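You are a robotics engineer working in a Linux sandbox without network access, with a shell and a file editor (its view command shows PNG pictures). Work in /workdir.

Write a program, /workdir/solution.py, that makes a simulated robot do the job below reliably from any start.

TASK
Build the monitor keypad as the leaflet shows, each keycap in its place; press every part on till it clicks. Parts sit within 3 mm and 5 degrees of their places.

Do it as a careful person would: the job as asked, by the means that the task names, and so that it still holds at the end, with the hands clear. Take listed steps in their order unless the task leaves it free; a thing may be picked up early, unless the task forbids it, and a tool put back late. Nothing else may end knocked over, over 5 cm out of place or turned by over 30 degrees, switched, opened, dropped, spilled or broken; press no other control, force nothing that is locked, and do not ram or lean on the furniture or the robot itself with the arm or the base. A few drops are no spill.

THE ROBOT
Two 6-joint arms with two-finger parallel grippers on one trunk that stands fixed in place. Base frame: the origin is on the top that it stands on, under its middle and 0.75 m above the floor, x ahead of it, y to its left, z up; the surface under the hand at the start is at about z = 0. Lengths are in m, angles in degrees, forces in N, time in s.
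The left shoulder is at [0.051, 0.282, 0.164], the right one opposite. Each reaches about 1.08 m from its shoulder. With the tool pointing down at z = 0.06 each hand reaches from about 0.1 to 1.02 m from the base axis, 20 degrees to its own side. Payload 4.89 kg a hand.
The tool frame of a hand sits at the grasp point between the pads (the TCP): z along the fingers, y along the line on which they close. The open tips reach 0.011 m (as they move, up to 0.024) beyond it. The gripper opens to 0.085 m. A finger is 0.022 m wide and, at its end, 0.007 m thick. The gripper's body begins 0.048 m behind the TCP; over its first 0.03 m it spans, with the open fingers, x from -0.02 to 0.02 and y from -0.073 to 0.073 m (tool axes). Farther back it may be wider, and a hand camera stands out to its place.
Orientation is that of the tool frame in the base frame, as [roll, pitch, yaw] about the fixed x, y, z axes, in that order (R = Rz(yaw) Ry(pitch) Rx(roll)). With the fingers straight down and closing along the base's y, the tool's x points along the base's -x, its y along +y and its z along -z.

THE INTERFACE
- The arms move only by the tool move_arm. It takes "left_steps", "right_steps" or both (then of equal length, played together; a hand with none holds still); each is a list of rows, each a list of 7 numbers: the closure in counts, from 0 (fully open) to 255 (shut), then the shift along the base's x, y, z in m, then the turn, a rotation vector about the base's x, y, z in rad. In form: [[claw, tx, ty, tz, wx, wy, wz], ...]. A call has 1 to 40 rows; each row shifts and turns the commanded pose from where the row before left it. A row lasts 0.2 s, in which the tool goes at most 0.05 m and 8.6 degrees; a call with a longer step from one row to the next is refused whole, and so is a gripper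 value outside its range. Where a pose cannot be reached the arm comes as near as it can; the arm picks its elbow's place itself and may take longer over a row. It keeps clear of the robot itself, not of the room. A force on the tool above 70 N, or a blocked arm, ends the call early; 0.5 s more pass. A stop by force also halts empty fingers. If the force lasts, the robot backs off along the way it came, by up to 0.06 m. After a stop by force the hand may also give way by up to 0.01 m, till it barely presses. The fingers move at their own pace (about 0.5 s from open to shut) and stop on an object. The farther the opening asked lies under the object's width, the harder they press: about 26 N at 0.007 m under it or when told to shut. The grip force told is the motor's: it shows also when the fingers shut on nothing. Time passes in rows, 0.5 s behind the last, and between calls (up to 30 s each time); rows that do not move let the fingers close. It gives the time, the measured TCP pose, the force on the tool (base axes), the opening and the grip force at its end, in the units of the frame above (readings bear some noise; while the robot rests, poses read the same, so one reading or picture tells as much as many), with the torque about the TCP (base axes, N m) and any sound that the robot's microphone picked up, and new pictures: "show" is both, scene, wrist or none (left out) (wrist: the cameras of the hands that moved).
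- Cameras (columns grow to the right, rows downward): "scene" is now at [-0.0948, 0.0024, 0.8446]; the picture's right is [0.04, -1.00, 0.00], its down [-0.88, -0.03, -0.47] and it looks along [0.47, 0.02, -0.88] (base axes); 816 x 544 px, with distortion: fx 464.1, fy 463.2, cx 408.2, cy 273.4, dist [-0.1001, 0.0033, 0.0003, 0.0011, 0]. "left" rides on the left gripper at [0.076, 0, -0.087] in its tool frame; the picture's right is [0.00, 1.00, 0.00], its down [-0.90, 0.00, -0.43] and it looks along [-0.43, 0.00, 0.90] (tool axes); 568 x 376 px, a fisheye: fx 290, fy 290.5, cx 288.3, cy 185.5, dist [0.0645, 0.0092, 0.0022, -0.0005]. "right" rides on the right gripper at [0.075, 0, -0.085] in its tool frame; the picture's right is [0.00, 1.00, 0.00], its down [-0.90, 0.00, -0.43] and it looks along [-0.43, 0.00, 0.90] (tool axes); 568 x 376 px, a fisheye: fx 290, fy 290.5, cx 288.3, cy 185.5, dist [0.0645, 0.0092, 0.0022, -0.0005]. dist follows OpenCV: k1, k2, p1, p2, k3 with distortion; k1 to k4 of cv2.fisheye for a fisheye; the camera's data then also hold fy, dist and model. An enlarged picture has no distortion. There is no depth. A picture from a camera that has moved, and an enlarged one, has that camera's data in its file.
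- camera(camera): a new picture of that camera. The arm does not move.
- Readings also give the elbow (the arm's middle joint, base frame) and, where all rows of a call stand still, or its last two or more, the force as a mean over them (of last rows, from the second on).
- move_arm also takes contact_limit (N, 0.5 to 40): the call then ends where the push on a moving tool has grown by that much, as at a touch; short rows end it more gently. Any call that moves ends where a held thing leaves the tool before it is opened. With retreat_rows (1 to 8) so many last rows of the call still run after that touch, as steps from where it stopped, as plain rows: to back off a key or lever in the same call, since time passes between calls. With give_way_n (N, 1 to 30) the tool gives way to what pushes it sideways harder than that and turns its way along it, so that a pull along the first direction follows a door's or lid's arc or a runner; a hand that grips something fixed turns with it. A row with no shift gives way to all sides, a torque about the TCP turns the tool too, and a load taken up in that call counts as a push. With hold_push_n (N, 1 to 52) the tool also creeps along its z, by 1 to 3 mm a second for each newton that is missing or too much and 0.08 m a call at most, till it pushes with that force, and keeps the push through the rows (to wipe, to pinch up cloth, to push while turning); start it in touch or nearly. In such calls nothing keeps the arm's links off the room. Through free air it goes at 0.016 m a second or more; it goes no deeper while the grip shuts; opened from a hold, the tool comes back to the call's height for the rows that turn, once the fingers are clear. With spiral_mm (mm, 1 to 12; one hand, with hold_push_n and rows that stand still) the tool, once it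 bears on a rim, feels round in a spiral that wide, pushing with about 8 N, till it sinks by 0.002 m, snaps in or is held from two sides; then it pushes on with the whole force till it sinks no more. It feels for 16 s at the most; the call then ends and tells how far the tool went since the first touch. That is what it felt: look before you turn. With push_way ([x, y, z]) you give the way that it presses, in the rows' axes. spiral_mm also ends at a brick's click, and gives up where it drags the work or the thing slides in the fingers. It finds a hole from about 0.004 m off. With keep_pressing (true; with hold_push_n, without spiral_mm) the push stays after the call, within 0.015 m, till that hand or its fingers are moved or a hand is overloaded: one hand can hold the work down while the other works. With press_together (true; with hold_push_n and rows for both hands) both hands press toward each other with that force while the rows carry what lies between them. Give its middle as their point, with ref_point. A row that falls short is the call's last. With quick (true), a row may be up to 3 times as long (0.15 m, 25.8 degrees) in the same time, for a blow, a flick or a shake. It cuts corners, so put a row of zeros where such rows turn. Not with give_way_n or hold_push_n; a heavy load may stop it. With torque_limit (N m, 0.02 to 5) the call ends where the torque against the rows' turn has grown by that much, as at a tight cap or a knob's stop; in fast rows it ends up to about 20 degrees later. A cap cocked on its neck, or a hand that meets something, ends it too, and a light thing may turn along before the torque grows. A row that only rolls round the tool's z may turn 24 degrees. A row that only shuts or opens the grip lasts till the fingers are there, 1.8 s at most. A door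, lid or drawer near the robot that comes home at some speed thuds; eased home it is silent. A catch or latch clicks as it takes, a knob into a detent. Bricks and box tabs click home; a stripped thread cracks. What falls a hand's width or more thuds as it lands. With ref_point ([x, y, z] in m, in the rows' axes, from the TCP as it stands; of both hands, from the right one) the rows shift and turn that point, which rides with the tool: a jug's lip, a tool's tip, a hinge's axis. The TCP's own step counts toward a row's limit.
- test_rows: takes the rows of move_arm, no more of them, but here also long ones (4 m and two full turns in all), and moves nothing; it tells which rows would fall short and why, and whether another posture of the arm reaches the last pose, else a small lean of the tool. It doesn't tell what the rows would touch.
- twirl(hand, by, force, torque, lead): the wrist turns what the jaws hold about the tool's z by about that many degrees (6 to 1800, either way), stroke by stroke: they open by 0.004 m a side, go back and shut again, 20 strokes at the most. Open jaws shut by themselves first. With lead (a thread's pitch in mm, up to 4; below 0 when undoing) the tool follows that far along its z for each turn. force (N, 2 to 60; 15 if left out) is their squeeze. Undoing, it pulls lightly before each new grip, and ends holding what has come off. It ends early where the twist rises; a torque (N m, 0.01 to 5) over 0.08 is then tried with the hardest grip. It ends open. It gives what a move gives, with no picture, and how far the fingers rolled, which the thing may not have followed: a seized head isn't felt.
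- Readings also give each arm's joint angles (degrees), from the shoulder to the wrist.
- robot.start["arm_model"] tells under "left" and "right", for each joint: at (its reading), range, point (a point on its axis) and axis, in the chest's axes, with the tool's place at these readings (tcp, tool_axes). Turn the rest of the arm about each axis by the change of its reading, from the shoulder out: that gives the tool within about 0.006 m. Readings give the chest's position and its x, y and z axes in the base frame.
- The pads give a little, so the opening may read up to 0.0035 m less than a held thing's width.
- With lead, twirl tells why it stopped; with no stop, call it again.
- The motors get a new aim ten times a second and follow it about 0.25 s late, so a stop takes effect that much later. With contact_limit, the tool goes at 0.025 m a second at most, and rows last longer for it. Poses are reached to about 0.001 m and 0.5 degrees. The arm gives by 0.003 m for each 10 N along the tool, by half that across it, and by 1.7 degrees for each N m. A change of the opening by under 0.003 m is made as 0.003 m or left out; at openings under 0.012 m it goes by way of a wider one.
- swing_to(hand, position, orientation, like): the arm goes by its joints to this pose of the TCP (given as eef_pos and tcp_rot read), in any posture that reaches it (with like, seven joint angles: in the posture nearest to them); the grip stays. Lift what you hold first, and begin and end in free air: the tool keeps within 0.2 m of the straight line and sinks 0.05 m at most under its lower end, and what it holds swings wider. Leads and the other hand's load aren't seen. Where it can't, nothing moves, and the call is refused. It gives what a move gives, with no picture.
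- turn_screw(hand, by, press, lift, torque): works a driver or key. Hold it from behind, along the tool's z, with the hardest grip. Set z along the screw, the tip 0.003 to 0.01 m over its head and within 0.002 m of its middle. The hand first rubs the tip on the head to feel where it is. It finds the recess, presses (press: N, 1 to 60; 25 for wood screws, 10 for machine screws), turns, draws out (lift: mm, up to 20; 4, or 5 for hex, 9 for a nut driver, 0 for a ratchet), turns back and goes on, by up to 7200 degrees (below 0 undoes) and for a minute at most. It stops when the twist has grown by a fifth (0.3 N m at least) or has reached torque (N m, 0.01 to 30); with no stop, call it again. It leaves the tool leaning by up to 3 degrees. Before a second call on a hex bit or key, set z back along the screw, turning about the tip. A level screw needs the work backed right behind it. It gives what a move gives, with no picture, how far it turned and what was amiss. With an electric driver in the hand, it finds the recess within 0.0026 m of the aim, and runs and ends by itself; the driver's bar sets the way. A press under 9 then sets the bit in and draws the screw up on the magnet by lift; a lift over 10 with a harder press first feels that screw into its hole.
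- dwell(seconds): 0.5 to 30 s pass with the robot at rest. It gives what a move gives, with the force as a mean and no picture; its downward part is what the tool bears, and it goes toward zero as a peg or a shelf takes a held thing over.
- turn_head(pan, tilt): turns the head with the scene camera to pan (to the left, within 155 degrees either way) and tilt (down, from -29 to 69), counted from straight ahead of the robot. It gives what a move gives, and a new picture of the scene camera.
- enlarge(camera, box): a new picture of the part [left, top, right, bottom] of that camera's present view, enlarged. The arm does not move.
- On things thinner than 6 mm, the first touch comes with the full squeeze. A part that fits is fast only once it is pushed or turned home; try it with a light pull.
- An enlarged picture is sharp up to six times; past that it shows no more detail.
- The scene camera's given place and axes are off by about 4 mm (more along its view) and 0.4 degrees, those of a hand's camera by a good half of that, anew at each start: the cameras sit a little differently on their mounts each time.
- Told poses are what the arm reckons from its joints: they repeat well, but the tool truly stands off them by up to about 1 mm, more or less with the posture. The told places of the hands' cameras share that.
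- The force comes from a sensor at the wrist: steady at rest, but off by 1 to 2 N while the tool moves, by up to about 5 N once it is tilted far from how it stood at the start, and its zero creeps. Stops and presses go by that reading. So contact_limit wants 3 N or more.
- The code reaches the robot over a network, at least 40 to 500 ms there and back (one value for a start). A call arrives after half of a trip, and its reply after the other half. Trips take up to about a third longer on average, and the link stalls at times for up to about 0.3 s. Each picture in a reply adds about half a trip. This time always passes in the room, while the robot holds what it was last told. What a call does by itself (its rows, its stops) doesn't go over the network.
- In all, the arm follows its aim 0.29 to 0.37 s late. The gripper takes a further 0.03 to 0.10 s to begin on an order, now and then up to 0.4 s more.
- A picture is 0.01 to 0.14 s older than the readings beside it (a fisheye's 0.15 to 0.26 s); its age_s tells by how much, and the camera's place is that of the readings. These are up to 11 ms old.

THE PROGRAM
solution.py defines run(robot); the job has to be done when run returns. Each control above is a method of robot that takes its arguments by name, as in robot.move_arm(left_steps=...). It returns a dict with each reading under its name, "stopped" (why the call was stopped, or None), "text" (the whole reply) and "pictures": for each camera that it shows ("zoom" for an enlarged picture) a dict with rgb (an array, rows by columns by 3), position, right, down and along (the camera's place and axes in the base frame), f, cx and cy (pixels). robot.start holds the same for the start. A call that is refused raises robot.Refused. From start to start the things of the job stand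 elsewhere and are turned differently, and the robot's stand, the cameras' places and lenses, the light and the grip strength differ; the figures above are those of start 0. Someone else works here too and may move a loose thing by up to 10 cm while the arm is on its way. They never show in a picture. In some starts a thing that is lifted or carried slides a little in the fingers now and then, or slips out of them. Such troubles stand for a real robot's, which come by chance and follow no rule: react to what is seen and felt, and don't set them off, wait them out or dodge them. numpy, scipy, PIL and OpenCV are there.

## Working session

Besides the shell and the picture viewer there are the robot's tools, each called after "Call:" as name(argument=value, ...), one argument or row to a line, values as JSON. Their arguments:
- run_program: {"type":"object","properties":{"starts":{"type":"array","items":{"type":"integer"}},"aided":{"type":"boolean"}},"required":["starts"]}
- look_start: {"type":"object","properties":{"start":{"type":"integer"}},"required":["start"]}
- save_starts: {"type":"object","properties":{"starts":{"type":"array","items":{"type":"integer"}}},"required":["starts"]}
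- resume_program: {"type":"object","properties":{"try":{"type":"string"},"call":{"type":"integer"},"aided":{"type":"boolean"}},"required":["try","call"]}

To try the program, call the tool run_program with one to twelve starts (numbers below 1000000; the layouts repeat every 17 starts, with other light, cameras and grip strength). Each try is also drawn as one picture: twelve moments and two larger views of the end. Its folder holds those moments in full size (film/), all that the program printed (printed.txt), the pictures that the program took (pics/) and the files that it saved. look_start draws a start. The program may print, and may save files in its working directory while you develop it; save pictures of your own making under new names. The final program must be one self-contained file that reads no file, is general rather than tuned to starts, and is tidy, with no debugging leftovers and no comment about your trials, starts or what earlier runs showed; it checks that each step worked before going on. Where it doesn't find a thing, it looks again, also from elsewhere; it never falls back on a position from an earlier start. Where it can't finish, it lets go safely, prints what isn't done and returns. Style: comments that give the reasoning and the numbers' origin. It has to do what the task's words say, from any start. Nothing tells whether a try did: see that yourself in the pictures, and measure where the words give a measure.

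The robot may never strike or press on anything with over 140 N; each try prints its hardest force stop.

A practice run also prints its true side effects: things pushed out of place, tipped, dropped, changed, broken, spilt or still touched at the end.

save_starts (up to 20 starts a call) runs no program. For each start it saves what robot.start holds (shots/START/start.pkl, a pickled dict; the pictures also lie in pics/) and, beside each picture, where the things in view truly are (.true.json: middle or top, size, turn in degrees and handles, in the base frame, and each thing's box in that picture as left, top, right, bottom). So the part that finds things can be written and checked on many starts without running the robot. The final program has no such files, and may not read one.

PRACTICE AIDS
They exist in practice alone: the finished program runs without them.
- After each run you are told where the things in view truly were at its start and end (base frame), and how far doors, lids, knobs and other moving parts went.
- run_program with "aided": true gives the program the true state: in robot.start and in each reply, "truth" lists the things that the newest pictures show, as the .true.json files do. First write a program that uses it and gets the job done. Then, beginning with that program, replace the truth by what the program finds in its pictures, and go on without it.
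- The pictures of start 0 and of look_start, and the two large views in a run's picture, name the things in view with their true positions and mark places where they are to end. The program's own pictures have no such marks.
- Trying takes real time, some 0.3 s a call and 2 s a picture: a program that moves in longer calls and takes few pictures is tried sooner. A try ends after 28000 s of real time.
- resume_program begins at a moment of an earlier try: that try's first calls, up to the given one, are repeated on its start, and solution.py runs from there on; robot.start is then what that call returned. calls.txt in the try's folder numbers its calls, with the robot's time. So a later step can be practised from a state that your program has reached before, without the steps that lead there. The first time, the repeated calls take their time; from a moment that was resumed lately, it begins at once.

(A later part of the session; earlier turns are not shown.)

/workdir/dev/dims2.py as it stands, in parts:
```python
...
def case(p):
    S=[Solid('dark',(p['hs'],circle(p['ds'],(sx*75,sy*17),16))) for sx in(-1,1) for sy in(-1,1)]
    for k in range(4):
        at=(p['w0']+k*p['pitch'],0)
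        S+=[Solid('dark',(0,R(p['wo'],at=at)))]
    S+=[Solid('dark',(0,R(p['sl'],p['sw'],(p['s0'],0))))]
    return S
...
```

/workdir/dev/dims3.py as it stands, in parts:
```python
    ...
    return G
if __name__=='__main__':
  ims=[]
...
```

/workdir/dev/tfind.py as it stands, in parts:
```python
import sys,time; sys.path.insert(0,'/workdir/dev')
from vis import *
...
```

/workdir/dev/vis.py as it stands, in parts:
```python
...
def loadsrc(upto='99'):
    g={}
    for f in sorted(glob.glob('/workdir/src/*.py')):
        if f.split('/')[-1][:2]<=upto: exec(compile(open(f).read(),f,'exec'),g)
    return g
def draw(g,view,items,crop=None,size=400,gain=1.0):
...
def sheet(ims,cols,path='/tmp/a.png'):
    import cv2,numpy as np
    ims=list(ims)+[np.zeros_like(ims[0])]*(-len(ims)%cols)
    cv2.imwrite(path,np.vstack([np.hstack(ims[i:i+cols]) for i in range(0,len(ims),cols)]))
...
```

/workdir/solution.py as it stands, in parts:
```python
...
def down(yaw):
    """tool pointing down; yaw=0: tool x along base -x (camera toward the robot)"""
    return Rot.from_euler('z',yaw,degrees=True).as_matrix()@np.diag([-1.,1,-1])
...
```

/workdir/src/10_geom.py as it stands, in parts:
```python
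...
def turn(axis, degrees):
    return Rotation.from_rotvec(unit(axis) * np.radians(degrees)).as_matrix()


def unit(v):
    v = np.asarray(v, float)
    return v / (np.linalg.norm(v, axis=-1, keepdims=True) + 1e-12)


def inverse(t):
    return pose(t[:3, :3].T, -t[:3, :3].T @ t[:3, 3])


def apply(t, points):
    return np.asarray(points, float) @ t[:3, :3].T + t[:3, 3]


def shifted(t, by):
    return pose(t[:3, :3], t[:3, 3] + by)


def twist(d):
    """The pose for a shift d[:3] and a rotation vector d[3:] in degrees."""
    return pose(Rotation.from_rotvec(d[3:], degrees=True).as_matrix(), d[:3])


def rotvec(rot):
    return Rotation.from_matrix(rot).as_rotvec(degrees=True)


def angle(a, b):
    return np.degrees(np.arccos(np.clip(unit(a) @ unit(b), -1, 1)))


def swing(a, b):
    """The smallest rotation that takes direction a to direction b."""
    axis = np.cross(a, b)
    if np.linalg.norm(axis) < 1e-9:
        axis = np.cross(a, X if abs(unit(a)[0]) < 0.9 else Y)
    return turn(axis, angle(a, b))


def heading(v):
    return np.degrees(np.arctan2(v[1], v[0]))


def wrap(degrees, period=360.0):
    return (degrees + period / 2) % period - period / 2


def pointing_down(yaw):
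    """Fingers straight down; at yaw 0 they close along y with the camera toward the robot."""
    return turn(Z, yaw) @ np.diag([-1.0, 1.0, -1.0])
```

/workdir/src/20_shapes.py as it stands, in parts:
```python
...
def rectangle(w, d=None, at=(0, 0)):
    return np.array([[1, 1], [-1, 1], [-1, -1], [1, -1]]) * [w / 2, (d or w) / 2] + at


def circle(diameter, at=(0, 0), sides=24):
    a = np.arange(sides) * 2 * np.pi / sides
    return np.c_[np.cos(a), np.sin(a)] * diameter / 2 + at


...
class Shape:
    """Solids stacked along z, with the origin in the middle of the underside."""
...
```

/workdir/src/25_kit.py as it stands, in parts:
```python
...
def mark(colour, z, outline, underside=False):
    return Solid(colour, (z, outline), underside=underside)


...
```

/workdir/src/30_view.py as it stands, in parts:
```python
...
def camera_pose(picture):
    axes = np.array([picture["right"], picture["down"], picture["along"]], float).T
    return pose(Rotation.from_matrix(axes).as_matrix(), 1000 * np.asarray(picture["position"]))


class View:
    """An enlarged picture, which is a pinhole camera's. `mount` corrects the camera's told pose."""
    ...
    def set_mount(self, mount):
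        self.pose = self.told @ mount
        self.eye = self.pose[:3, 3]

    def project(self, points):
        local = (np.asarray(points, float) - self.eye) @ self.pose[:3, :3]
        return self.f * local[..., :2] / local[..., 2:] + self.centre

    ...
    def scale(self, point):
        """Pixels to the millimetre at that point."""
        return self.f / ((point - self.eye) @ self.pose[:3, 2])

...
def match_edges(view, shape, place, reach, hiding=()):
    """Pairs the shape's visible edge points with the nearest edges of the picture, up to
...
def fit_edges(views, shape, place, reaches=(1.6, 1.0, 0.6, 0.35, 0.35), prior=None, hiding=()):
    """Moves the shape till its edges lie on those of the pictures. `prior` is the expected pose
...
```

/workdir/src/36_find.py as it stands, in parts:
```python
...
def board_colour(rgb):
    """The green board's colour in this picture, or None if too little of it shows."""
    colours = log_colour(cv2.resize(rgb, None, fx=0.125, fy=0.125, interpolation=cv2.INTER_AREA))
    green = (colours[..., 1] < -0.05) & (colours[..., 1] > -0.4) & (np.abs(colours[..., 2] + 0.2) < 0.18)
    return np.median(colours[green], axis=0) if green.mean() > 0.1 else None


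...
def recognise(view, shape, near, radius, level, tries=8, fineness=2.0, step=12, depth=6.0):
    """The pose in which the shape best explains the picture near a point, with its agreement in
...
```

```bash
cd /workdir && cat > src/40_arm.py <<'EOF'


# ---------------------------------------------------------------- the arms

TIP = 24.0          # the fingertips lie this far beyond the TCP at openings up to 35 mm
FULL_OPENING = 85.2
SHUT = 255


def split(rot, centre):
    """An orientation as its yaw, within half a turn of `centre`, and its lean from straight down."""
    lean = swing(-Z, rot[:, 2])
    return centre + wrap(heading(-(lean.T @ rot)[:, 0]) - centre), rotvec(lean)


class Hand:
    """One arm. Its poses are those of the point between the fingertips."""

    def __init__(self, robot, side):
        self.robot, self.side, self.now = robot, side, robot.start
        self.sign = 1 if side == "left" else -1
        self.shoulder = np.array([51.0, 282.0 * self.sign, 164.0])
        self.lens = robot.start["pictures"][side]
        self.camera = inverse(self.pose) @ camera_pose(self.lens)
        self.mount, self.claw = np.eye(4), 0

    @property
    def pose(self):
        rot = Rotation.from_euler("xyz", self.now[self.side + "_tcp_rot"], degrees=True).as_matrix()
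        return pose(rot, 1000 * np.array(self.now[self.side + "_eef_pos"]) + TIP * rot[:, 2])

    @property
    def width(self):
        return 1000 * self.now[self.side + "_grip_width"]

    @property
    def force(self):
        return np.array(self.now[self.side + "_wrist_force"])

    def easy_yaw(self, point):
        """The yaw at which the last joint is in the middle of its range, at that point."""
        return heading(point - self.shoulder)

    def rows(self, targets, stride=45.0, start=None):
        """Rows along straight lines through the targets. The yaw never goes the way round that
        would run the last joint into its stop."""
        here = self.pose if start is None else start
        rows = []
        for target in targets:
            ends = [np.r_[t[:3, 3], np.hstack(split(t[:3, :3], self.easy_yaw(t[:3, 3])))] for t in (here, target)]
            way = ends[1] - ends[0]
            count = int(1 + max(np.linalg.norm(way[:3]) / stride, np.linalg.norm(way[3:]) / 8))
            for share in np.arange(1, count + 1) / count:
                at = ends[0] + share * way
                there = pose(twist(np.r_[0, 0, 0, at[4:]])[:3, :3] @ pointing_down(at[3]), at[:3])
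                shift = apply(there, -TIP * Z) - apply(here, -TIP * Z)
                rows.append([self.claw, *shift / 1000, *np.radians(rotvec(there[:3, :3] @ here[:3, :3].T))])
                here = there
        return rows

    def play(self, rows, **options):
        for first in range(0, len(rows), 40):
            steps = [[float(v) for v in row] for row in rows[first:first + 40]]
            self.now = self.robot.move_arm(**{self.side + "_steps": steps}, **options)
            if self.now["stopped"]:
                break
        return self.now

    def still(self, count):
        return [[self.claw, 0, 0, 0, 0, 0, 0]] * count

    def go(self, *targets, stride=45.0, settle=1, **options):
        return self.play(self.rows(targets, stride) + self.still(settle), **options)

    def set_opening(self, width):
        self.claw = round(SHUT * (1 - width / FULL_OPENING))
        return self.play(self.still(1))

    def look(self, point, span):
        """An enlarged picture that shows about `span` mm around the point."""
        x, y, z = apply(inverse(self.pose @ self.camera), point)
        off_axis = np.arctan2(np.hypot(x, y), z)
        bent = off_axis * (1 + sum(k * off_axis ** (2 * i + 2) for i, k in enumerate(self.lens["dist"])))
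        pixel = self.lens["f"] * bent * unit([x, y]) + [self.lens["cx"], self.lens["cy"]]
        size = np.array(self.lens["rgb"].shape[1::-1])
        half = self.lens["f"] * np.arctan2(span / 2, np.linalg.norm([x, y, z])) * size / size[0]
        pixel = np.clip(pixel, half, size - half)
        reply = self.robot.enlarge(camera=self.side, box=[int(v) for v in (*(pixel - half), *(pixel + half))])
        return View(reply["pictures"]["zoom"], self.mount)
EOF
cat > dev/e5.py <<'EOF'
import pickle
np.set_printoptions(precision=2, suppress=True, linewidth=200)
WELLS=[-22+19.1*k for k in range(4)]
SCREWS=[mark('dark',0.1,circle(4.0,(x,y),16)) for x in(-75,75) for y in(-17,17)]
HOLES=[mark('dark',0,rectangle(16.1,at=(x,0))) for x in WELLS]+[mark('dark',0,rectangle(12,4.4,(-56,0)))]
def rect_align(v,T,S):
    k=2; xs,ys=np.meshgrid(np.arange(-92,92,1/k),np.arange(-34,34,1/k))
    uv=v.project(apply(T,np.stack([xs,ys,0*xs],-1))).astype(np.float32)
    im=cv2.remap(v.tones.mean(2),uv,None,cv2.INTER_LINEAR,borderMode=cv2.BORDER_REPLICATE)
    im=im-cv2.GaussianBlur(im,(0,0),8*k)
    t=np.ones((44*k,160*k),np.float32)
    for s in S: cv2.fillConvexPoly(t,np.int32((s.corners[:,:2]+[80,22])*k*16),0,8,4)
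    t=t-cv2.GaussianBlur(t,(0,0),8*k)
    r=cv2.matchTemplate(im,t,cv2.TM_CCOEFF_NORMED); _,m,_,l=cv2.minMaxLoc(r)
    return T@pose(at=(l[0]/k-12,l[1]/k-12,0)),m
def calibrate(views,T):
    sh=Shape(SCREWS); fits=[]
    for v in views:
        T1,m=max((rect_align(v,shifted(T,dz*Z),SCREWS+HOLES) for dz in range(-10,9,2)),key=lambda a:a[1])
        T1,s=fit_edges([v],sh,T1,prior=(T1,[5,5,5,.5,.5,2])); fits.append(T1)
    M=[match_edges(v,sh,t,.5) for v,t in zip(views,fits)]
    def f(x):
        out=[]
        for v,(pts,n,l,w) in zip(views,M):
            v.set_mount(twist(x[:6])); e=((v.project(apply(T@twist(x[6:]),pts))*n).sum(1)-l)/v.scale(T[:3,3])*w**.5; out.append(e)
        return np.hstack(out+[x[8:11]*[30,100,100],x[:6]*[.1,.1,.1,1.2,1.2,1.2]])
    r=least_squares(f,np.zeros(12),loss='soft_l1',f_scale=.15); x=r.x; f(x)
    return twist(x[:6]),T@twist(x[6:]),x,np.abs(r.fun).mean()
def st(h,tag=''):
    l=h.now
    ex={k:v for k,v in l.items() if not k.startswith(('left','right','chest','head')) and k not in('text','pictures','truth','time_s','arm_model') and v is not None}
    print(tag,'t=%.1f'%l['time_s'],h.pose[:3,3],'F',h.force,'w %.1f'%h.width,ex)
def kind(n): return 'switch' if 'switch' in n else 'display' if 'display' in n else 'knob' if 'knob' in n else n.split()[0]
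LOG=[]
def keep(tag,v,items=()):
    LOG.append((tag,dict(rgb=cv2.imencode('.jpg',v.rgb.astype(np.uint8),[cv2.IMWRITE_JPEG_QUALITY,98,cv2.IMWRITE_JPEG_SAMPLING_FACTOR,cv2.IMWRITE_JPEG_SAMPLING_FACTOR_444])[1],told=v.told,pose=v.pose,f=v.f,c=v.centre),items))
GRIP={'switch':6.0,'display':6.5,'knob':3}
def setup(robot):
    H={s:Hand(robot,s) for s in('left','right')}
    cs=[t for t in robot.start['truth'] if 'case' in t['name']][0]['centre']
    T0=pose(turn(Z,-90),(cs[0]*1000,cs[1]*1000,25))
    for h in H.values():
        p=h.pose; p[2,3]=336; h.go(p,pose(pointing_down(0),(450,360*h.sign,336)))
    return H,T0
def calib(h,T0):
    views=[]; h.claw=165
    h.go(pose(pointing_down(0),(350,250*h.sign,176)))
    for yaw,off in((90,(0,20)),(0,(20,0)),(-90,(0,-20))):
        h.go(pose(pointing_down(h.sign*yaw),T0[:3,3]+[off[0],h.sign*off[1],51]),settle=2)
        views.append(h.look(T0[:3,3],230))
    h.mount,T,x,res=calibrate(views,T0); print(h.side,x,res); h.board=board_colour(views[1].rgb)
    for v in views: keep('case',v,[('case',T)])
    return T
def pick(h,k,c,off=0):
    sh=SHAPES[k]; h.claw=round(255*(1-32/85.2))
    up=h.pose; up[2,3]=75
    h.go(up,pose(pointing_down(0),(c[0]-10,c[1],75)),pose(pointing_down(0),(c[0]-10,c[1],61)),settle=2)
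    v=h.look(c,70); v.board=h.board
    a,e,P=recognise(v,sh,c,12,7)
    yaw=heading(P[:3,0]); yaw=wrap(yaw,180 if k=='display' else 90) if k!='knob' else 0
    h.go(pose(pointing_down(yaw+(-50*h.sign)),(P[0,3],P[1,3],61)),settle=2)
    v2=h.look(c,70); P2,e2=fit_edges([v,v2],sh,P); print(k,'%.2f %.2f'%(a,e),P[:3,3],P2[:3,3],'%.2f'%e2,'tilt %.1f'%angle(P2[:3,2],Z))
    keep('pick',v,[(k,P2)]); keep('pick',v2,[(k,P2)])
    yaw=heading(P2[:3,0]); yaw=wrap(yaw,180 if k=='display' else 90) if k!='knob' else 0
    R=pointing_down(yaw); G=pose(R,np.r_[P2[:2,3],7+GRIP.get(k,0.3)]+off*R[:,0])
    h.go(shifted(G,30*Z)); h.go(G,stride=5,contact_limit=3); st(h,'down')
    h.set_opening(0); st(h,'shut')
    rel=inverse(h.pose)@P2
    h.go(shifted(G,45*Z),stride=20,settle=2)
    return rel
def inhand(h,k,rel):
    sh=SHAPES[k]; P=h.pose@rel; v=h.look(apply(P,sh.middle),48)
    P2,e=fit_edges([v],sh,P,prior=(P,[2,2,1,3,3,3])); keep('hand',v,[(k,P2)])
    r=inverse(h.pose)@P2; print('in hand',rel[:3,3],r[:3,3],'%.2f'%e,rotvec(rel[:3,:3].T@r[:3,:3]))
    return r
def insert(h,k,rel,S,miss=(0,0)):
    G=S@inverse(rel); G=pose(pointing_down(-90*h.sign+heading(S[:3,0])+90),G[:3,3])
    def aim(rel,z): return pose(G[:3,:3],S[:3,3]-G[:3,:3]@rel[:3,3]+[miss[0],miss[1],z])
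    h.go(aim(rel,35),aim(rel,14),settle=2); rel=inhand(h,k,rel)
    keep('over',h.look(S[:3,3],200),[('case',h.case)])
    h.go(aim(rel,2),stride=6); st(h,'hover'); print('  off',(h.pose@rel)[:3,3]-S[:3,3])
    for i in range(14):
        h.play([[h.claw,0,0,-.001,0,0,0]]+h.still(2)); print('  part',(h.pose@rel)[:3,3]-S[:3,3],end=''); st(h)
        if h.force[2]>40: break
    print(h.now['text'][-400:])
    keep('in',h.look(S[:3,3],60),[(k,h.pose@rel)])
    h.go(shifted(h.pose,8*Z),contact_limit=5,stride=2); st(h,'pull')
    h.set_opening(30); st(h,'open'); h.go(shifted(h.pose,25*Z),settle=2); v=h.look(S[:3,3],70); keep('after',v,[])
def run(robot):
  try:
    H,T0=setup(robot)
    parts=[(kind(t['name']),1000*np.array(t['centre'])) for t in robot.start['truth'] if any(k in t['name'] for k in('switch','keycap','display','knob'))]
    h=H['left']; h.case=calib(h,T0)
    r=robot.test_rows(left_steps=[[0,0,-1.0,0,0,0,0]]); print({k:v for k,v in r.items() if k!='pictures'})
    r=robot.test_rows(left_steps=[[0,0,0.1,0,0,0,0]]); print({k:v for k,v in r.items() if k!='pictures'})
    sw=sorted([c for k,c in parts if k=='switch'],key=lambda c:np.hypot(*(c[:2]-[300,50])))
    for i,miss in((0,(0,0)),(1,(1,1))):
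        rel=pick(h,'switch',sw[i],-2); insert(h,'switch',rel,h.case@pose(at=(WELLS[i],0,0)),miss)
    rel=pick(h,'display',[c for k,c in parts if k=='display'][0]); insert(h,'display',rel,h.case@pose(at=(-56,0,0)))
    h.go(pose(pointing_down(0),(350,250,176)),pose(pointing_down(0),(450,360,336)))
    h=H['right']; h.case=calib(h,T0)
    rel=pick(h,'yellow',[c for k,c in parts if k=='yellow'][0]); insert(h,'yellow',rel,h.case@pose(at=(WELLS[0],0,10.5)))
    rel=pick(h,'knob',[c for k,c in parts if k=='knob'][0]); insert(h,'knob',rel,h.case@pose(at=(63,0,12)))
  finally:
    pickle.dump(LOG,open('log.pkl','wb'))
EOF
cat src/*.py dev/e5.py > solution.py && python3 -c "import solution"
```

```text
(no output)
```

Call:
run_program(
  starts=[0],
  aided=true,
)

```text
start 0: the program ran to its end; ended at 251 s after 174 calls; force stops 0; side effects: none; picture: runs/008_start0/film.png
truly, at the start (base frame, m): black key switch middle [0.472, 0.247, 0.015], turned 97.0 degrees; black key switch middle [0.477, 0.101, 0.015], turned -78.0 degrees; black key switch middle [0.229, 0.026, 0.015], turned -125.0 degrees; black key switch middle [0.291, 0.17, 0.015], turned 18.0 degrees; yellow keycap middle [0.253, -0.217, 0.012], turned -117.0 degrees; blue keycap middle [0.425, -0.115, 0.012], turned 30.0 degrees; green keycap middle [0.428, -0.25, 0.012], turned -95.0 degrees; red keycap middle [0.301, -0.136, 0.012], turned -76.0 degrees; blue display module middle [0.24, 0.117, 0.015], turned -38.0 degrees; black volume knob middle [0.304, -0.295, 0.015], turned -38.0 degrees; bezel clips carton middle [0.638, 0.345, 0.021], turned -96.0 degrees; leaflet middle [0.6, 0.009, 0.133], turned -89.0 degrees; hinges carton middle [0.628, 0.465, 0.026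], turned -93.0 degrees; feet carton middle [0.638, -0.435, 0.025], turned -83.0 degrees; yellow cloth middle [0.354, 0.422, 0.022], its own corners [[0.244, 0.391, 0.001], [0.368, 0.385, 0.001], [0.398, 0.502, 0.001], [0.325, 0.368, 0.022]], 18% lying open; grey keypad case middle [0.328, -0.005, 0.022], turned -90.0 degrees
truly, at the end (base frame, m): black key switch middle [0.472, 0.247, 0.015], turned 97.0 degrees; black key switch middle [0.477, 0.101, 0.015], turned -78.0 degrees; black key switch middle [0.328, 0.017, 0.027], turned -179.0 degrees; black key switch middle [0.269, 0.235, 0.015], turned 18.0 degrees; yellow keycap middle [0.329, 0.017, 0.036], turned 1.0 degrees; blue keycap middle [0.425, -0.115, 0.012], turned 30.0 degrees; green keycap middle [0.428, -0.25, 0.012], turned -95.0 degrees; red keycap middle [0.301, -0.136, 0.012], turned -76.0 degrees; blue display module middle [0.328, 0.051, 0.027], turned -90.0 degrees; black volume knob middle [0.328, -0.068, 0.036], turned 54.0 degrees; grey keypad case middle [0.328, -0.005, 0.022], turned -90.0 degrees; green kit board middle [0.328, -0.005, 0.008], turned -90.0 degrees; leaflet middle [0.6, 0.009, 0.133], turned -89.0 degrees; yellow cloth middle [0.354, 0.422, 0.022], its own corners [[0.244, 0.391, 0.001], [0.368, 0.385, 0.001], [0.398, 0.502, 0.001], [0.325, 0.368, 0.022]], 18% lying open; bezel clips carton middle [0.638, 0.345, 0.021], turned -96.0 degrees; hinges carton middle [0.628, 0.465, 0.026], turned -93.0 degrees
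hand): the force on the tool changed by as much as was asked; the commanded pose now lies on the row's line, as far along as the tool got", 'stopped in row 5 (right hand)': "the force on the tool changed by as much as was asked; the commanded pose now lies on the row's line, as far along as the tool got"}
open t=206.2 [327.78  16.66  29.  ] F [ 0.2 -0.4  0.3] w 30.4 {}
knob 0.86 0.72 [ 302.98 -294.61    8.73] [ 303.15 -294.51    8.51] 0.40 tilt 1.7
down t=219.3 [ 303.43 -294.6    10.6 ] F [ 0.8 -0.2  0.5] w 30.4 {}
shut t=220.4 [ 303.47 -294.5    10.7 ] F [ 0.2 -0.4  0.6] w 20.0 {}
in hand [ 0.33 -0.02  2.19] [0.17 0.47 2.46] 0.51 [-1.67  0.6  -0.07]
hover t=227.4 [327.66 -67.7   41.2 ] F [ 0.2 -0.1 -0.2] w 20.0 {}
  off [-0.39  0.05  1.74]
  part [-0.44 -0.15  0.74] t=228.7 [327.62 -67.9   40.2 ] F [ 0.3 -0.2  0.1] w 20.0 {}
  part [-0.44  0.05 -0.16] t=230.1 [327.62 -67.7   39.3 ] F [ 0.2 -0.1  0.8] w 20.0 {}
  part [-0.44  0.05 -0.16] t=231.4 [327.62 -67.7   39.3 ] F [-0.1 -0.3  3. ] w 20.0 {}
  part [-0.44  0.05 -0.16] t=232.7 [327.62 -67.7   39.3 ] F [-0.7 -0.9  5.8] w 20.0 {}
  part [-0.44  0.05 -0.26] t=234.0 [327.62 -67.7   39.2 ] F [-1.5 -1.1  8.5] w 20.0 {}
  part [-0.44  0.05 -0.26] t=235.3 [327.62 -67.7   39.2 ] F [-1.9 -1.8 11.3] w 20.0 {}
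  part [-0.34  0.05 -0.36] t=236.7 [327.72 -67.7   39.1 ] F [-2.6 -2.1 13.9] w 20.0 {}
  part [-0.24  0.25 -0.66] t=238.0 [327.82 -67.5   38.8 ] F [-2.8 -2.4 15.9] w 19.6 {}
  part [-0.04  0.25 -0.86] t=239.3 [328.02 -67.5   38.6 ] F [-2.9 -2.7 16.3] w 19.6 {}
  part [ 0.02  0.55 -1.36] t=240.6 [328.07 -67.2   38.1 ] F [-3.5 -2.9 19. ] w 19.6 {}
  part [-0.18  1.05 -2.76] t=241.9 [327.87 -66.7   36.7 ] F [-4.5 -2.2 18.6] w 19.6 {}
  part [-0.09 -0.25 -9.06] t=243.3 [327.96 -68.    30.4 ] F [-1.  -1.2  2.6] w 19.6 {}
  part [ 0.01 -0.25 -9.36] t=244.6 [328.06 -68.    30.1 ] F [-1.2 -1.9  6.7] w 19.6 {}
  part [ 0.01 -0.25 -9.46] t=245.9 [328.06 -68.    30.  ] F [-1.5 -2.3  7.1] w 19.6 {}
-2.12, 7.19]
right_torque: [0.13, 0.12, 0.02]
right_grip_width: 0.0196
right_gripper_force: 25.6
right_joint angles: [35.0, 7.8, 0.0, 129.8, 137.5, 89.9, -55.4]
right_elbow: [0.1031, -0.381, 0.5849]
right joints allow a turn about the tool's z of: [230.0, -120.0]
chest position: [0.0, 0.0002, 0.1641]
chest axes: [[1.0, 0.0, 0.0001], [0.0, 1.0, 0.0], [-0.0001, 0.0, 1.0]]
head pan, tilt: [2.1, 61.7]
pull t=247.9 [327.82 -67.8   34.8 ] F [-0.3 -0.8 -0.2] w 19.6 {}
open t=249.1 [327.82 -67.8   34.8 ] F [-0.3 -0.7 -0.1] w 30.4 {}
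```

```bash
cd /workdir && cut -c1-260 runs/008_start0/printed.txt | grep -v -E "^(left_|right_|chest|head)" | head -150
```

```text
left [ 1.17 -2.19 -1.77 -0.18 -0.12 -0.07  1.07 -0.59 -0.   -0.   -0.   -0.1 ] 0.14606232578291178
{'stopped': None, 'text': 'left hand would fall short: row 1 (row 1: the arm would meet the other arm; short by 0.624 m and 0.0 degrees; no clear posture reaches the last pose from here)', 'left hand would fall short': 'row 1 (row 1: the arm would meet the oth
{'stopped': None, 'text': 'every row is in reach', 'every row is in reach': '', 'truth': [{'name': 'black key switch', 'centre': [0.472, 0.247, 0.015], 'size': [0.016, 0.016, 0.016], 'yaw': 97.0, 'tilt': 0, 'foot_top_z': [0.007, 0.023]}, {'name': 'black key sw
switch 0.81 0.76 [228.38  24.66   7.76] [228.78  24.57   7.24] 0.38 tilt 1.9
down t=30.3 [230.62  24.13  12.5 ] F [ 0.3 -0.1  0.2] w 33.2 {}
shut t=31.4 [230.6  24.1  12.4] F [ 0.2 -0.1  0.2] w 15.6 {}
in hand [ 1.76 -0.68  5.16] [ 1.71 -0.49  5.07] 0.39 [ 0.05 -0.   -0.23]
hover t=37.6 [328.12  13.64  31.5 ] F [ 0.3 -0.1  0.1] w 15.6 {}
  off [ 0.17 -0.57  1.43]
  part [ 0.27 -0.22  0.93] t=38.9 [328.22  13.98  31.  ] F [-0.1  1.1  2. ] w 15.6 {}
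  part [ 0.27 -0.17  0.53] t=40.3 [328.22  14.04  30.6 ] F [-0.3  0.2  2.3] w 15.6 {}
  part [ 0.27 -0.07 -0.37] t=41.6 [328.22  14.14  29.7 ] F [-0.5  0.2  4.2] w 15.6 {}
  part [ 0.27 -0.07 -0.67] t=42.9 [328.22  14.14  29.4 ] F [-0.9  0.7  5.2] w 15.6 {}
  part [ 0.27 -0.17 -0.77] t=44.2 [328.22  14.04  29.3 ] F [-1.3  0.8  5.8] w 15.6 {}
  part [ 0.27 -0.27 -1.27] t=45.5 [328.22  13.94  28.8 ] F [-1.6  1.2  8.3] w 15.6 {}
  part [ 0.37 -0.22 -1.57] t=46.9 [328.32  13.98  28.5 ] F [-2.1  1.6 10.5] w 15.6 {}
  part [ 0.37 -0.42 -2.47] t=48.2 [328.32  13.78  27.6 ] F [-2.7  1.7 11.4] w 15.6 {}
  part [ 0.47 -0.42 -2.87] t=49.5 [328.42  13.78  27.2 ] F [-3.1  2.4 12.9] w 15.6 {}
  part [ 0.47 -0.42 -2.97] t=50.8 [328.42  13.78  27.1 ] F [-3.3  1.9 13.6] w 15.6 {}
  part [ 0.57 -0.52 -3.37] t=52.1 [328.52  13.68  26.7 ] F [-3.6  2.6 14.9] w 15.6 {}
  part [ 0.52 -0.52 -4.67] t=53.5 [328.46  13.7   25.4 ] F [-3.4  3.  14.9] w 15.6 {'heard': 'snap'}
  part [ 0.52 -0.52 -4.67] t=54.8 [328.46  13.7   25.4 ] F [-3.7  3.1 16. ] w 15.6 {}
  part [ 0.52 -0.52 -4.67] t=56.1 [328.46  13.7   25.4 ] F [-4.1  3.5 18.5] w 15.6 {}
0.28, 0.0]
left joints allow a turn about the tool's z of: [120.0, -220.0]
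pull t=58.3 [328.46  13.7   25.4 ] F [-0.1 -0.4  0. ] w 15.6 {}
open t=59.4 [328.22  13.7   25.5 ] F [-0.2  0.2  0.2] w 29.6 {}
switch 0.98 0.82 [290.61 168.76   7.19] [290.49 168.84   7.35] 0.53 tilt 0.4
down t=72.2 [292.26 169.19  13.4 ] F [ 0.2 -0.1  0. ] w 32.8 {}
shut t=73.5 [292.26 169.19  13.4 ] F [0.1 0.2 0. ] w 0.0 {}
in hand [1.78 0.21 6.05] [1.84 0.06 6.  ] 0.26 [0.37 0.14 0.07]
hover t=81.0 [328.88  -4.06  33.5 ] F [0.6 0.3 0.7] w 0.0 {}
  off [1.56 0.95 2.51]
  part [1.66 1.15 1.61] t=82.3 [328.98  -3.86  32.6 ] F [0.3 0.2 0.8] w 0.0 {}
  part [1.56 1.15 0.61] t=83.6 [328.88  -3.86  31.6 ] F [0.4 0.4 0.6] w 0.0 {}
  part [ 1.46  1.05 -0.49] t=84.9 [328.78  -3.96  30.5 ] F [ 0.5 -0.3  0.6] w 0.0 {}
  part [ 1.46  1.05 -1.59] t=86.3 [328.78  -3.96  29.4 ] F [ 0.2 -0.2  0.7] w 0.0 {}
  part [ 1.36  1.05 -2.69] t=87.6 [328.68  -3.96  28.3 ] F [0.  0.  0.7] w 0.0 {}
  part [ 1.36  1.25 -3.59] t=88.9 [328.68  -3.76  27.4 ] F [0.2 0.3 0.8] w 0.0 {}
  part [ 1.46  1.15 -4.59] t=90.2 [328.78  -3.86  26.4 ] F [ 0.  -0.2  0.3] w 0.0 {}
  part [ 1.36  0.95 -5.79] t=91.5 [328.68  -4.06  25.2 ] F [-0.1 -0.2  0.6] w 0.0 {}
  part [ 1.46  0.8  -6.  ] t=92.8 [328.78  -4.2   25.  ] F [ 0.  -0.5  2.6] w 0.0 {}
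  part [ 1.46  0.8  -6.  ] t=94.2 [328.78  -4.2   25.  ] F [-0.5  0.5  6.2] w 0.0 {}
  part [ 1.46  0.8  -6.  ] t=95.5 [328.78  -4.2   25.  ] F [-1.3  1.1  8.7] w 0.0 {}
  part [ 1.46  0.8  -6.  ] t=96.8 [328.78  -4.2   25.  ] F [-2.   1.6 11.5] w 0.0 {}
  part [ 1.56  0.8  -6.  ] t=98.1 [328.88  -4.2   25.  ] F [-2.5  2.2 13.3] w 0.0 {}
  part [ 1.56  0.8  -6.  ] t=99.4 [328.88  -4.2   25.  ] F [-2.3  2.1 14.1] w 0.0 {}
.23, 0.03]
left joints allow a turn about the tool's z of: [120.0, -220.0]
pull t=101.3 [328.78  -4.06  26.7 ] F [ 0.1 -0.1  0.1] w 0.0 {}
open t=102.4 [328.78  -4.06  26.8 ] F [0.2 0.  0.1] w 30.0 {}
display 1.03 0.65 [241.39 115.99   4.76] [241.19 116.03   4.68] 0.37 tilt 0.5
down t=117.1 [240.87 115.47  13.3 ] F [0.5 0.  0.6] w 32.8 {}
shut t=118.2 [240.87 115.47  13.2 ] F [0.2 0.1 0.5] w 16.8 {}
in hand [0.1  0.65 8.52] [0.37 0.2  8.79] 0.32 [-1.1   1.51  0.12]
hover t=124.3 [327.08  49.9   36.1 ] F [ 0.4 -0.5  0.1] w 16.0 {}
  off [-0.19  0.33  2.31]
  part [-0.09 -0.07  1.01] t=125.6 [327.18  49.5   34.8 ] F [ 0.3 -0.4  0.3] w 16.0 {}
  part [-0.29  0.13  0.01] t=126.9 [326.98  49.7   33.8 ] F [ 0.  -0.2  0.7] w 16.0 {}
  part [-0.04 -0.07 -0.59] t=128.2 [327.23  49.5   33.2 ] F [0.7 0.4 1.9] w 16.0 {}
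  part [ 0.26  0.03 -1.29] t=129.5 [327.53  49.6   32.5 ] F [1.4 0.1 2.2] w 16.0 {}
  part [ 0.31  0.03 -1.69] t=130.8 [327.58  49.6   32.1 ] F [0.5 0.1 2.9] w 16.0 {}
  part [ 0.11  0.03 -2.39] t=132.2 [327.38  49.6   31.4 ] F [0.3 0.4 4.8] w 16.0 {}
  part [ 0.11  0.03 -2.69] t=133.5 [327.38  49.6   31.1 ] F [0.  0.7 6.2] w 16.0 {}
  part [ 0.11 -0.01 -2.79] t=134.8 [327.38  49.54  31.  ] F [-0.3  1.2  9.2] w 16.0 {}
  part [ 0.41 -0.21 -2.89] t=136.1 [327.68  49.34  30.9 ] F [-1.2  1.2 11.7] w 16.0 {}
  part [ 0.41 -0.37 -2.99] t=137.4 [327.68  49.2   30.8 ] F [-1.2  1.  11.4] w 16.0 {}
  part [ 0.51 -0.51 -3.19] t=138.7 [327.78  49.04  30.6 ] F [-1.6  1.6 14.2] w 16.0 {}
  part [ 0.61 -0.62 -3.19] t=140.1 [327.88  48.96  30.6 ] F [-2.4  0.1 16.6] w 16.0 {}
  part [ 0.32 -0.72 -5.49] t=141.4 [327.57  48.86  28.3 ] F [-0.1  0.5 13.7] w 16.0 {}
  part [ 0.61 -0.38 -7.89] t=142.7 [327.88  49.22  25.9 ] F [-0.9 -0.9  8.5] w 16.0 {'heard': 'snap'}
left joints allow a turn about the tool's z of: [120.0, -220.0]
heard: snap
pull t=144.7 [327.18  49.74  29.3 ] F [ 0.7 -0.4 -2.7] w 16.0 {}
open t=145.8 [326.98  49.74  30.4 ] F [ 0.2 -0.2 -0.6] w 30.0 {}
right [ -2.19  -1.34 -10.63   0.3   -0.16  -0.05  -0.07  -0.97  -0.    -0.     0.     0.49] 0.147390040016094
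yellow 0.99 0.70 [ 251.83 -216.89    7.68] [ 252.51 -216.84    6.49] 0.35 tilt 0.6
down t=175.8 [ 251.96 -217.08    7.3 ] F [-0.1 -0.5  0.3] w 33.2 {}
shut t=177.2 [ 251.96 -217.08    7.2 ] F [ 0.  -0.7  0.4] w 18.4 {}
in hand [-0.39  0.47  0.72] [-0.21  0.32  0.46] 0.31 [-0.18  0.02 -0.01]
hover t=184.8 [327.74  17.26  38.2 ] F [ 0.2 -0.1  0.1] w 18.4 {}
  off [0.58 0.4  2.24]
  part [0.58 0.4  1.14] t=186.1 [327.74  17.26  37.1 ] F [-0.3  0.3  0.1] w 18.4 {}
  part [ 0.38  0.4  -0.06] t=187.4 [327.54  17.26  35.9 ] F [-0.3 -0.2  0. ] w 18.4 {}
  part [ 0.48  0.3  -1.26] t=188.8 [327.64  17.16  34.7 ] F [0.  0.  0.3] w 18.4 {}
  part [ 0.28  0.3  -2.16] t=190.1 [327.44  17.16  33.8 ] F [-0.2 -0.2  0.1] w 18.4 {}
  part [ 0.38  0.3  -2.56] t=191.4 [327.54  17.16  33.4 ] F [-0.1  0.   1.9] w 18.4 {}
  part [ 0.52  0.4  -3.36] t=192.7 [327.68  17.26  32.6 ] F [ 0.1 -1.1  3.3] w 18.4 {}
  part [ 0.62  0.4  -3.86] t=194.0 [327.78  17.26  32.1 ] F [-0.3 -0.8  4.6] w 18.4 {}
  part [ 0.66  0.4  -4.06] t=195.3 [327.83  17.26  31.9 ] F [ 2.  -1.1  5.1] w 18.4 {}
  part [ 1.06  0.4  -4.46] t=196.7 [328.23  17.26  31.5 ] F [ 1.8 -1.4  7.8] w 18.4 {}
  part [ 1.4   0.5  -4.66] t=198.0 [328.57  17.36  31.3 ] F [ 2.1 -1.8  9.8] w 18.4 {}
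  part [ 1.46  0.5  -4.76] t=199.3 [328.63  17.36  31.2 ] F [ 1.5 -1.8 10.3] w 18.4 {}
  part [ 1.36  0.3  -5.36] t=200.6 [328.53  17.16  30.6 ] F [ 0.5 -2.3 11.9] w 18.4 {}
  part [ 1.06  0.05 -6.86] t=201.9 [328.23  16.92  29.1 ] F [ 0.8 -2.2 11.1] w 18.0 {'heard': 'snap'}
  part [ 0.96  0.1  -7.06] t=203.2 [328.13  16.96  28.9 ] F [ 0.6 -2.9 13. ] w 18.0 {}
2.93, 13.05]
right joints allow a turn about the tool's z of: [220.0, -120.0]
pull t=205.1 [327.88  16.66  29.  ] F [ 1.4 -0.4 -0.8] w 18.0 {'stopped': "stopped in row 5 (right hand): the force on the tool changed by as much as was asked; the commanded pose now lies on the row's line, as far along as the tool got", 'stopped in row 5 (ri
open t=206.2 [327.78  16.66  29.  ] F [ 0.2 -0.4  0.3] w 30.4 {}
knob 0.86 0.72 [ 302.98 -294.61    8.73] [ 303.15 -294.51    8.51] 0.40 tilt 1.7
down t=219.3 [ 303.43 -294.6    10.6 ] F [ 0.8 -0.2  0.5] w 30.4 {}
shut t=220.4 [ 303.47 -294.5    10.7 ] F [ 0.2 -0.4  0.6] w 20.0 {}
in hand [ 0.33 -0.02  2.19] [0.17 0.47 2.46] 0.51 [-1.67  0.6  -0.07]
hover t=227.4 [327.66 -67.7   41.2 ] F [ 0.2 -0.1 -0.2] w 20.0 {}
  off [-0.39  0.05  1.74]
  part [-0.44 -0.15  0.74] t=228.7 [327.62 -67.9   40.2 ] F [ 0.3 -0.2  0.1] w 20.0 {}
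  part [-0.44  0.05 -0.16] t=230.1 [327.62 -67.7   39.3 ] F [ 0.2 -0.1  0.8] w 20.0 {}
  part [-0.44  0.05 -0.16] t=231.4 [327.62 -67.7   39.3 ] F [-0.1 -0.3  3. ] w 20.0 {}
  part [-0.44  0.05 -0.16] t=232.7 [327.62 -67.7   39.3 ] F [-0.7 -0.9  5.8] w 20.0 {}
  part [-0.44  0.05 -0.26] t=234.0 [327.62 -67.7   39.2 ] F [-1.5 -1.1  8.5] w 20.0 {}
  part [-0.44  0.05 -0.26] t=235.3 [327.62 -67.7   39.2 ] F [-1.9 -1.8 11.3] w 20.0 {}
  part [-0.34  0.05 -0.36] t=236.7 [327.72 -67.7   39.1 ] F [-2.6 -2.1 13.9] w 20.0 {}
  part [-0.24  0.25 -0.66] t=238.0 [327.82 -67.5   38.8 ] F [-2.8 -2.4 15.9] w 19.6 {}
  part [-0.04  0.25 -0.86] t=239.3 [328.02 -67.5   38.6 ] F [-2.9 -2.7 16.3] w 19.6 {}
  part [ 0.02  0.55 -1.36] t=240.6 [328.07 -67.2   38.1 ] F [-3.5 -2.9 19. ] w 19.6 {}
  part [-0.18  1.05 -2.76] t=241.9 [327.87 -66.7   36.7 ] F [-4.5 -2.2 18.6] w 19.6 {}
  part [-0.09 -0.25 -9.06] t=243.3 [327.96 -68.    30.4 ] F [-1.  -1.2  2.6] w 19.6 {}
  part [ 0.01 -0.25 -9.36] t=244.6 [328.06 -68.    30.1 ] F [-1.2 -1.9  6.7] w 19.6 {}
  part [ 0.01 -0.25 -9.46] t=245.9 [328.06 -68.    30.  ] F [-1.5 -2.3  7.1] w 19.6 {}
-2.12, 7.19]
right joints allow a turn about the tool's z of: [230.0, -120.0]
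pull t=247.9 [327.82 -67.8   34.8 ] F [-0.3 -0.8 -0.2] w 19.6 {}
open t=249.1 [327.82 -67.8   34.8 ] F [-0.3 -0.7 -0.1] w 30.4 {}
```

```bash
cd /workdir && cat > dev/showlog.py <<'EOF'
import sys; sys.path.insert(0,'/workdir/dev')
from vis import *
g=loadsrc('39'); globals().update(g)
def mkview(p):
    rgb=cv2.imdecode(p['rgb'],1); t=p['told']
    v=View(dict(rgb=rgb,right=t[:3,0],down=t[:3,1],along=t[:3,2],position=t[:3,3]/1000,f=p['f'],cx=p['c'][0],cy=p['c'][1]))
    v.set_mount(inverse(v.told)@p['pose']); return v
WELLS=[-22+19.1*k for k in range(4)]
SH=dict(SHAPES); SH['case']=Shape([mark('dark',0.1,circle(4.0,(x,y),16)) for x in(-75,75) for y in(-17,17)]+[mark('dark',0,rectangle(16.1,at=(x,0))) for x in WELLS]+[mark('dark',0,rectangle(12,4.4,(-56,0)))])
if __name__=='__main__':
    L=pickle.load(open(sys.argv[1]+'/log.pkl','rb')); size=int(sys.argv[2]); cols=int(sys.argv[3]); sel=sys.argv[4:]
    ims=[]
    for i,(tag,p,items) in enumerate(L):
        if tag in sel or str(i) in sel:
            v=mkview(p); im=draw(g,v,[(SH[k],T) for k,T in items],None,size); cv2.putText(im,f'{i} {tag}',(3,14),0,.5,(0,255,255),1); ims.append(im)
    sheet(ims,cols)
EOF
python3 dev/showlog.py runs/008_start0 340 4 hand over in after
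```

```text
(no output)
```

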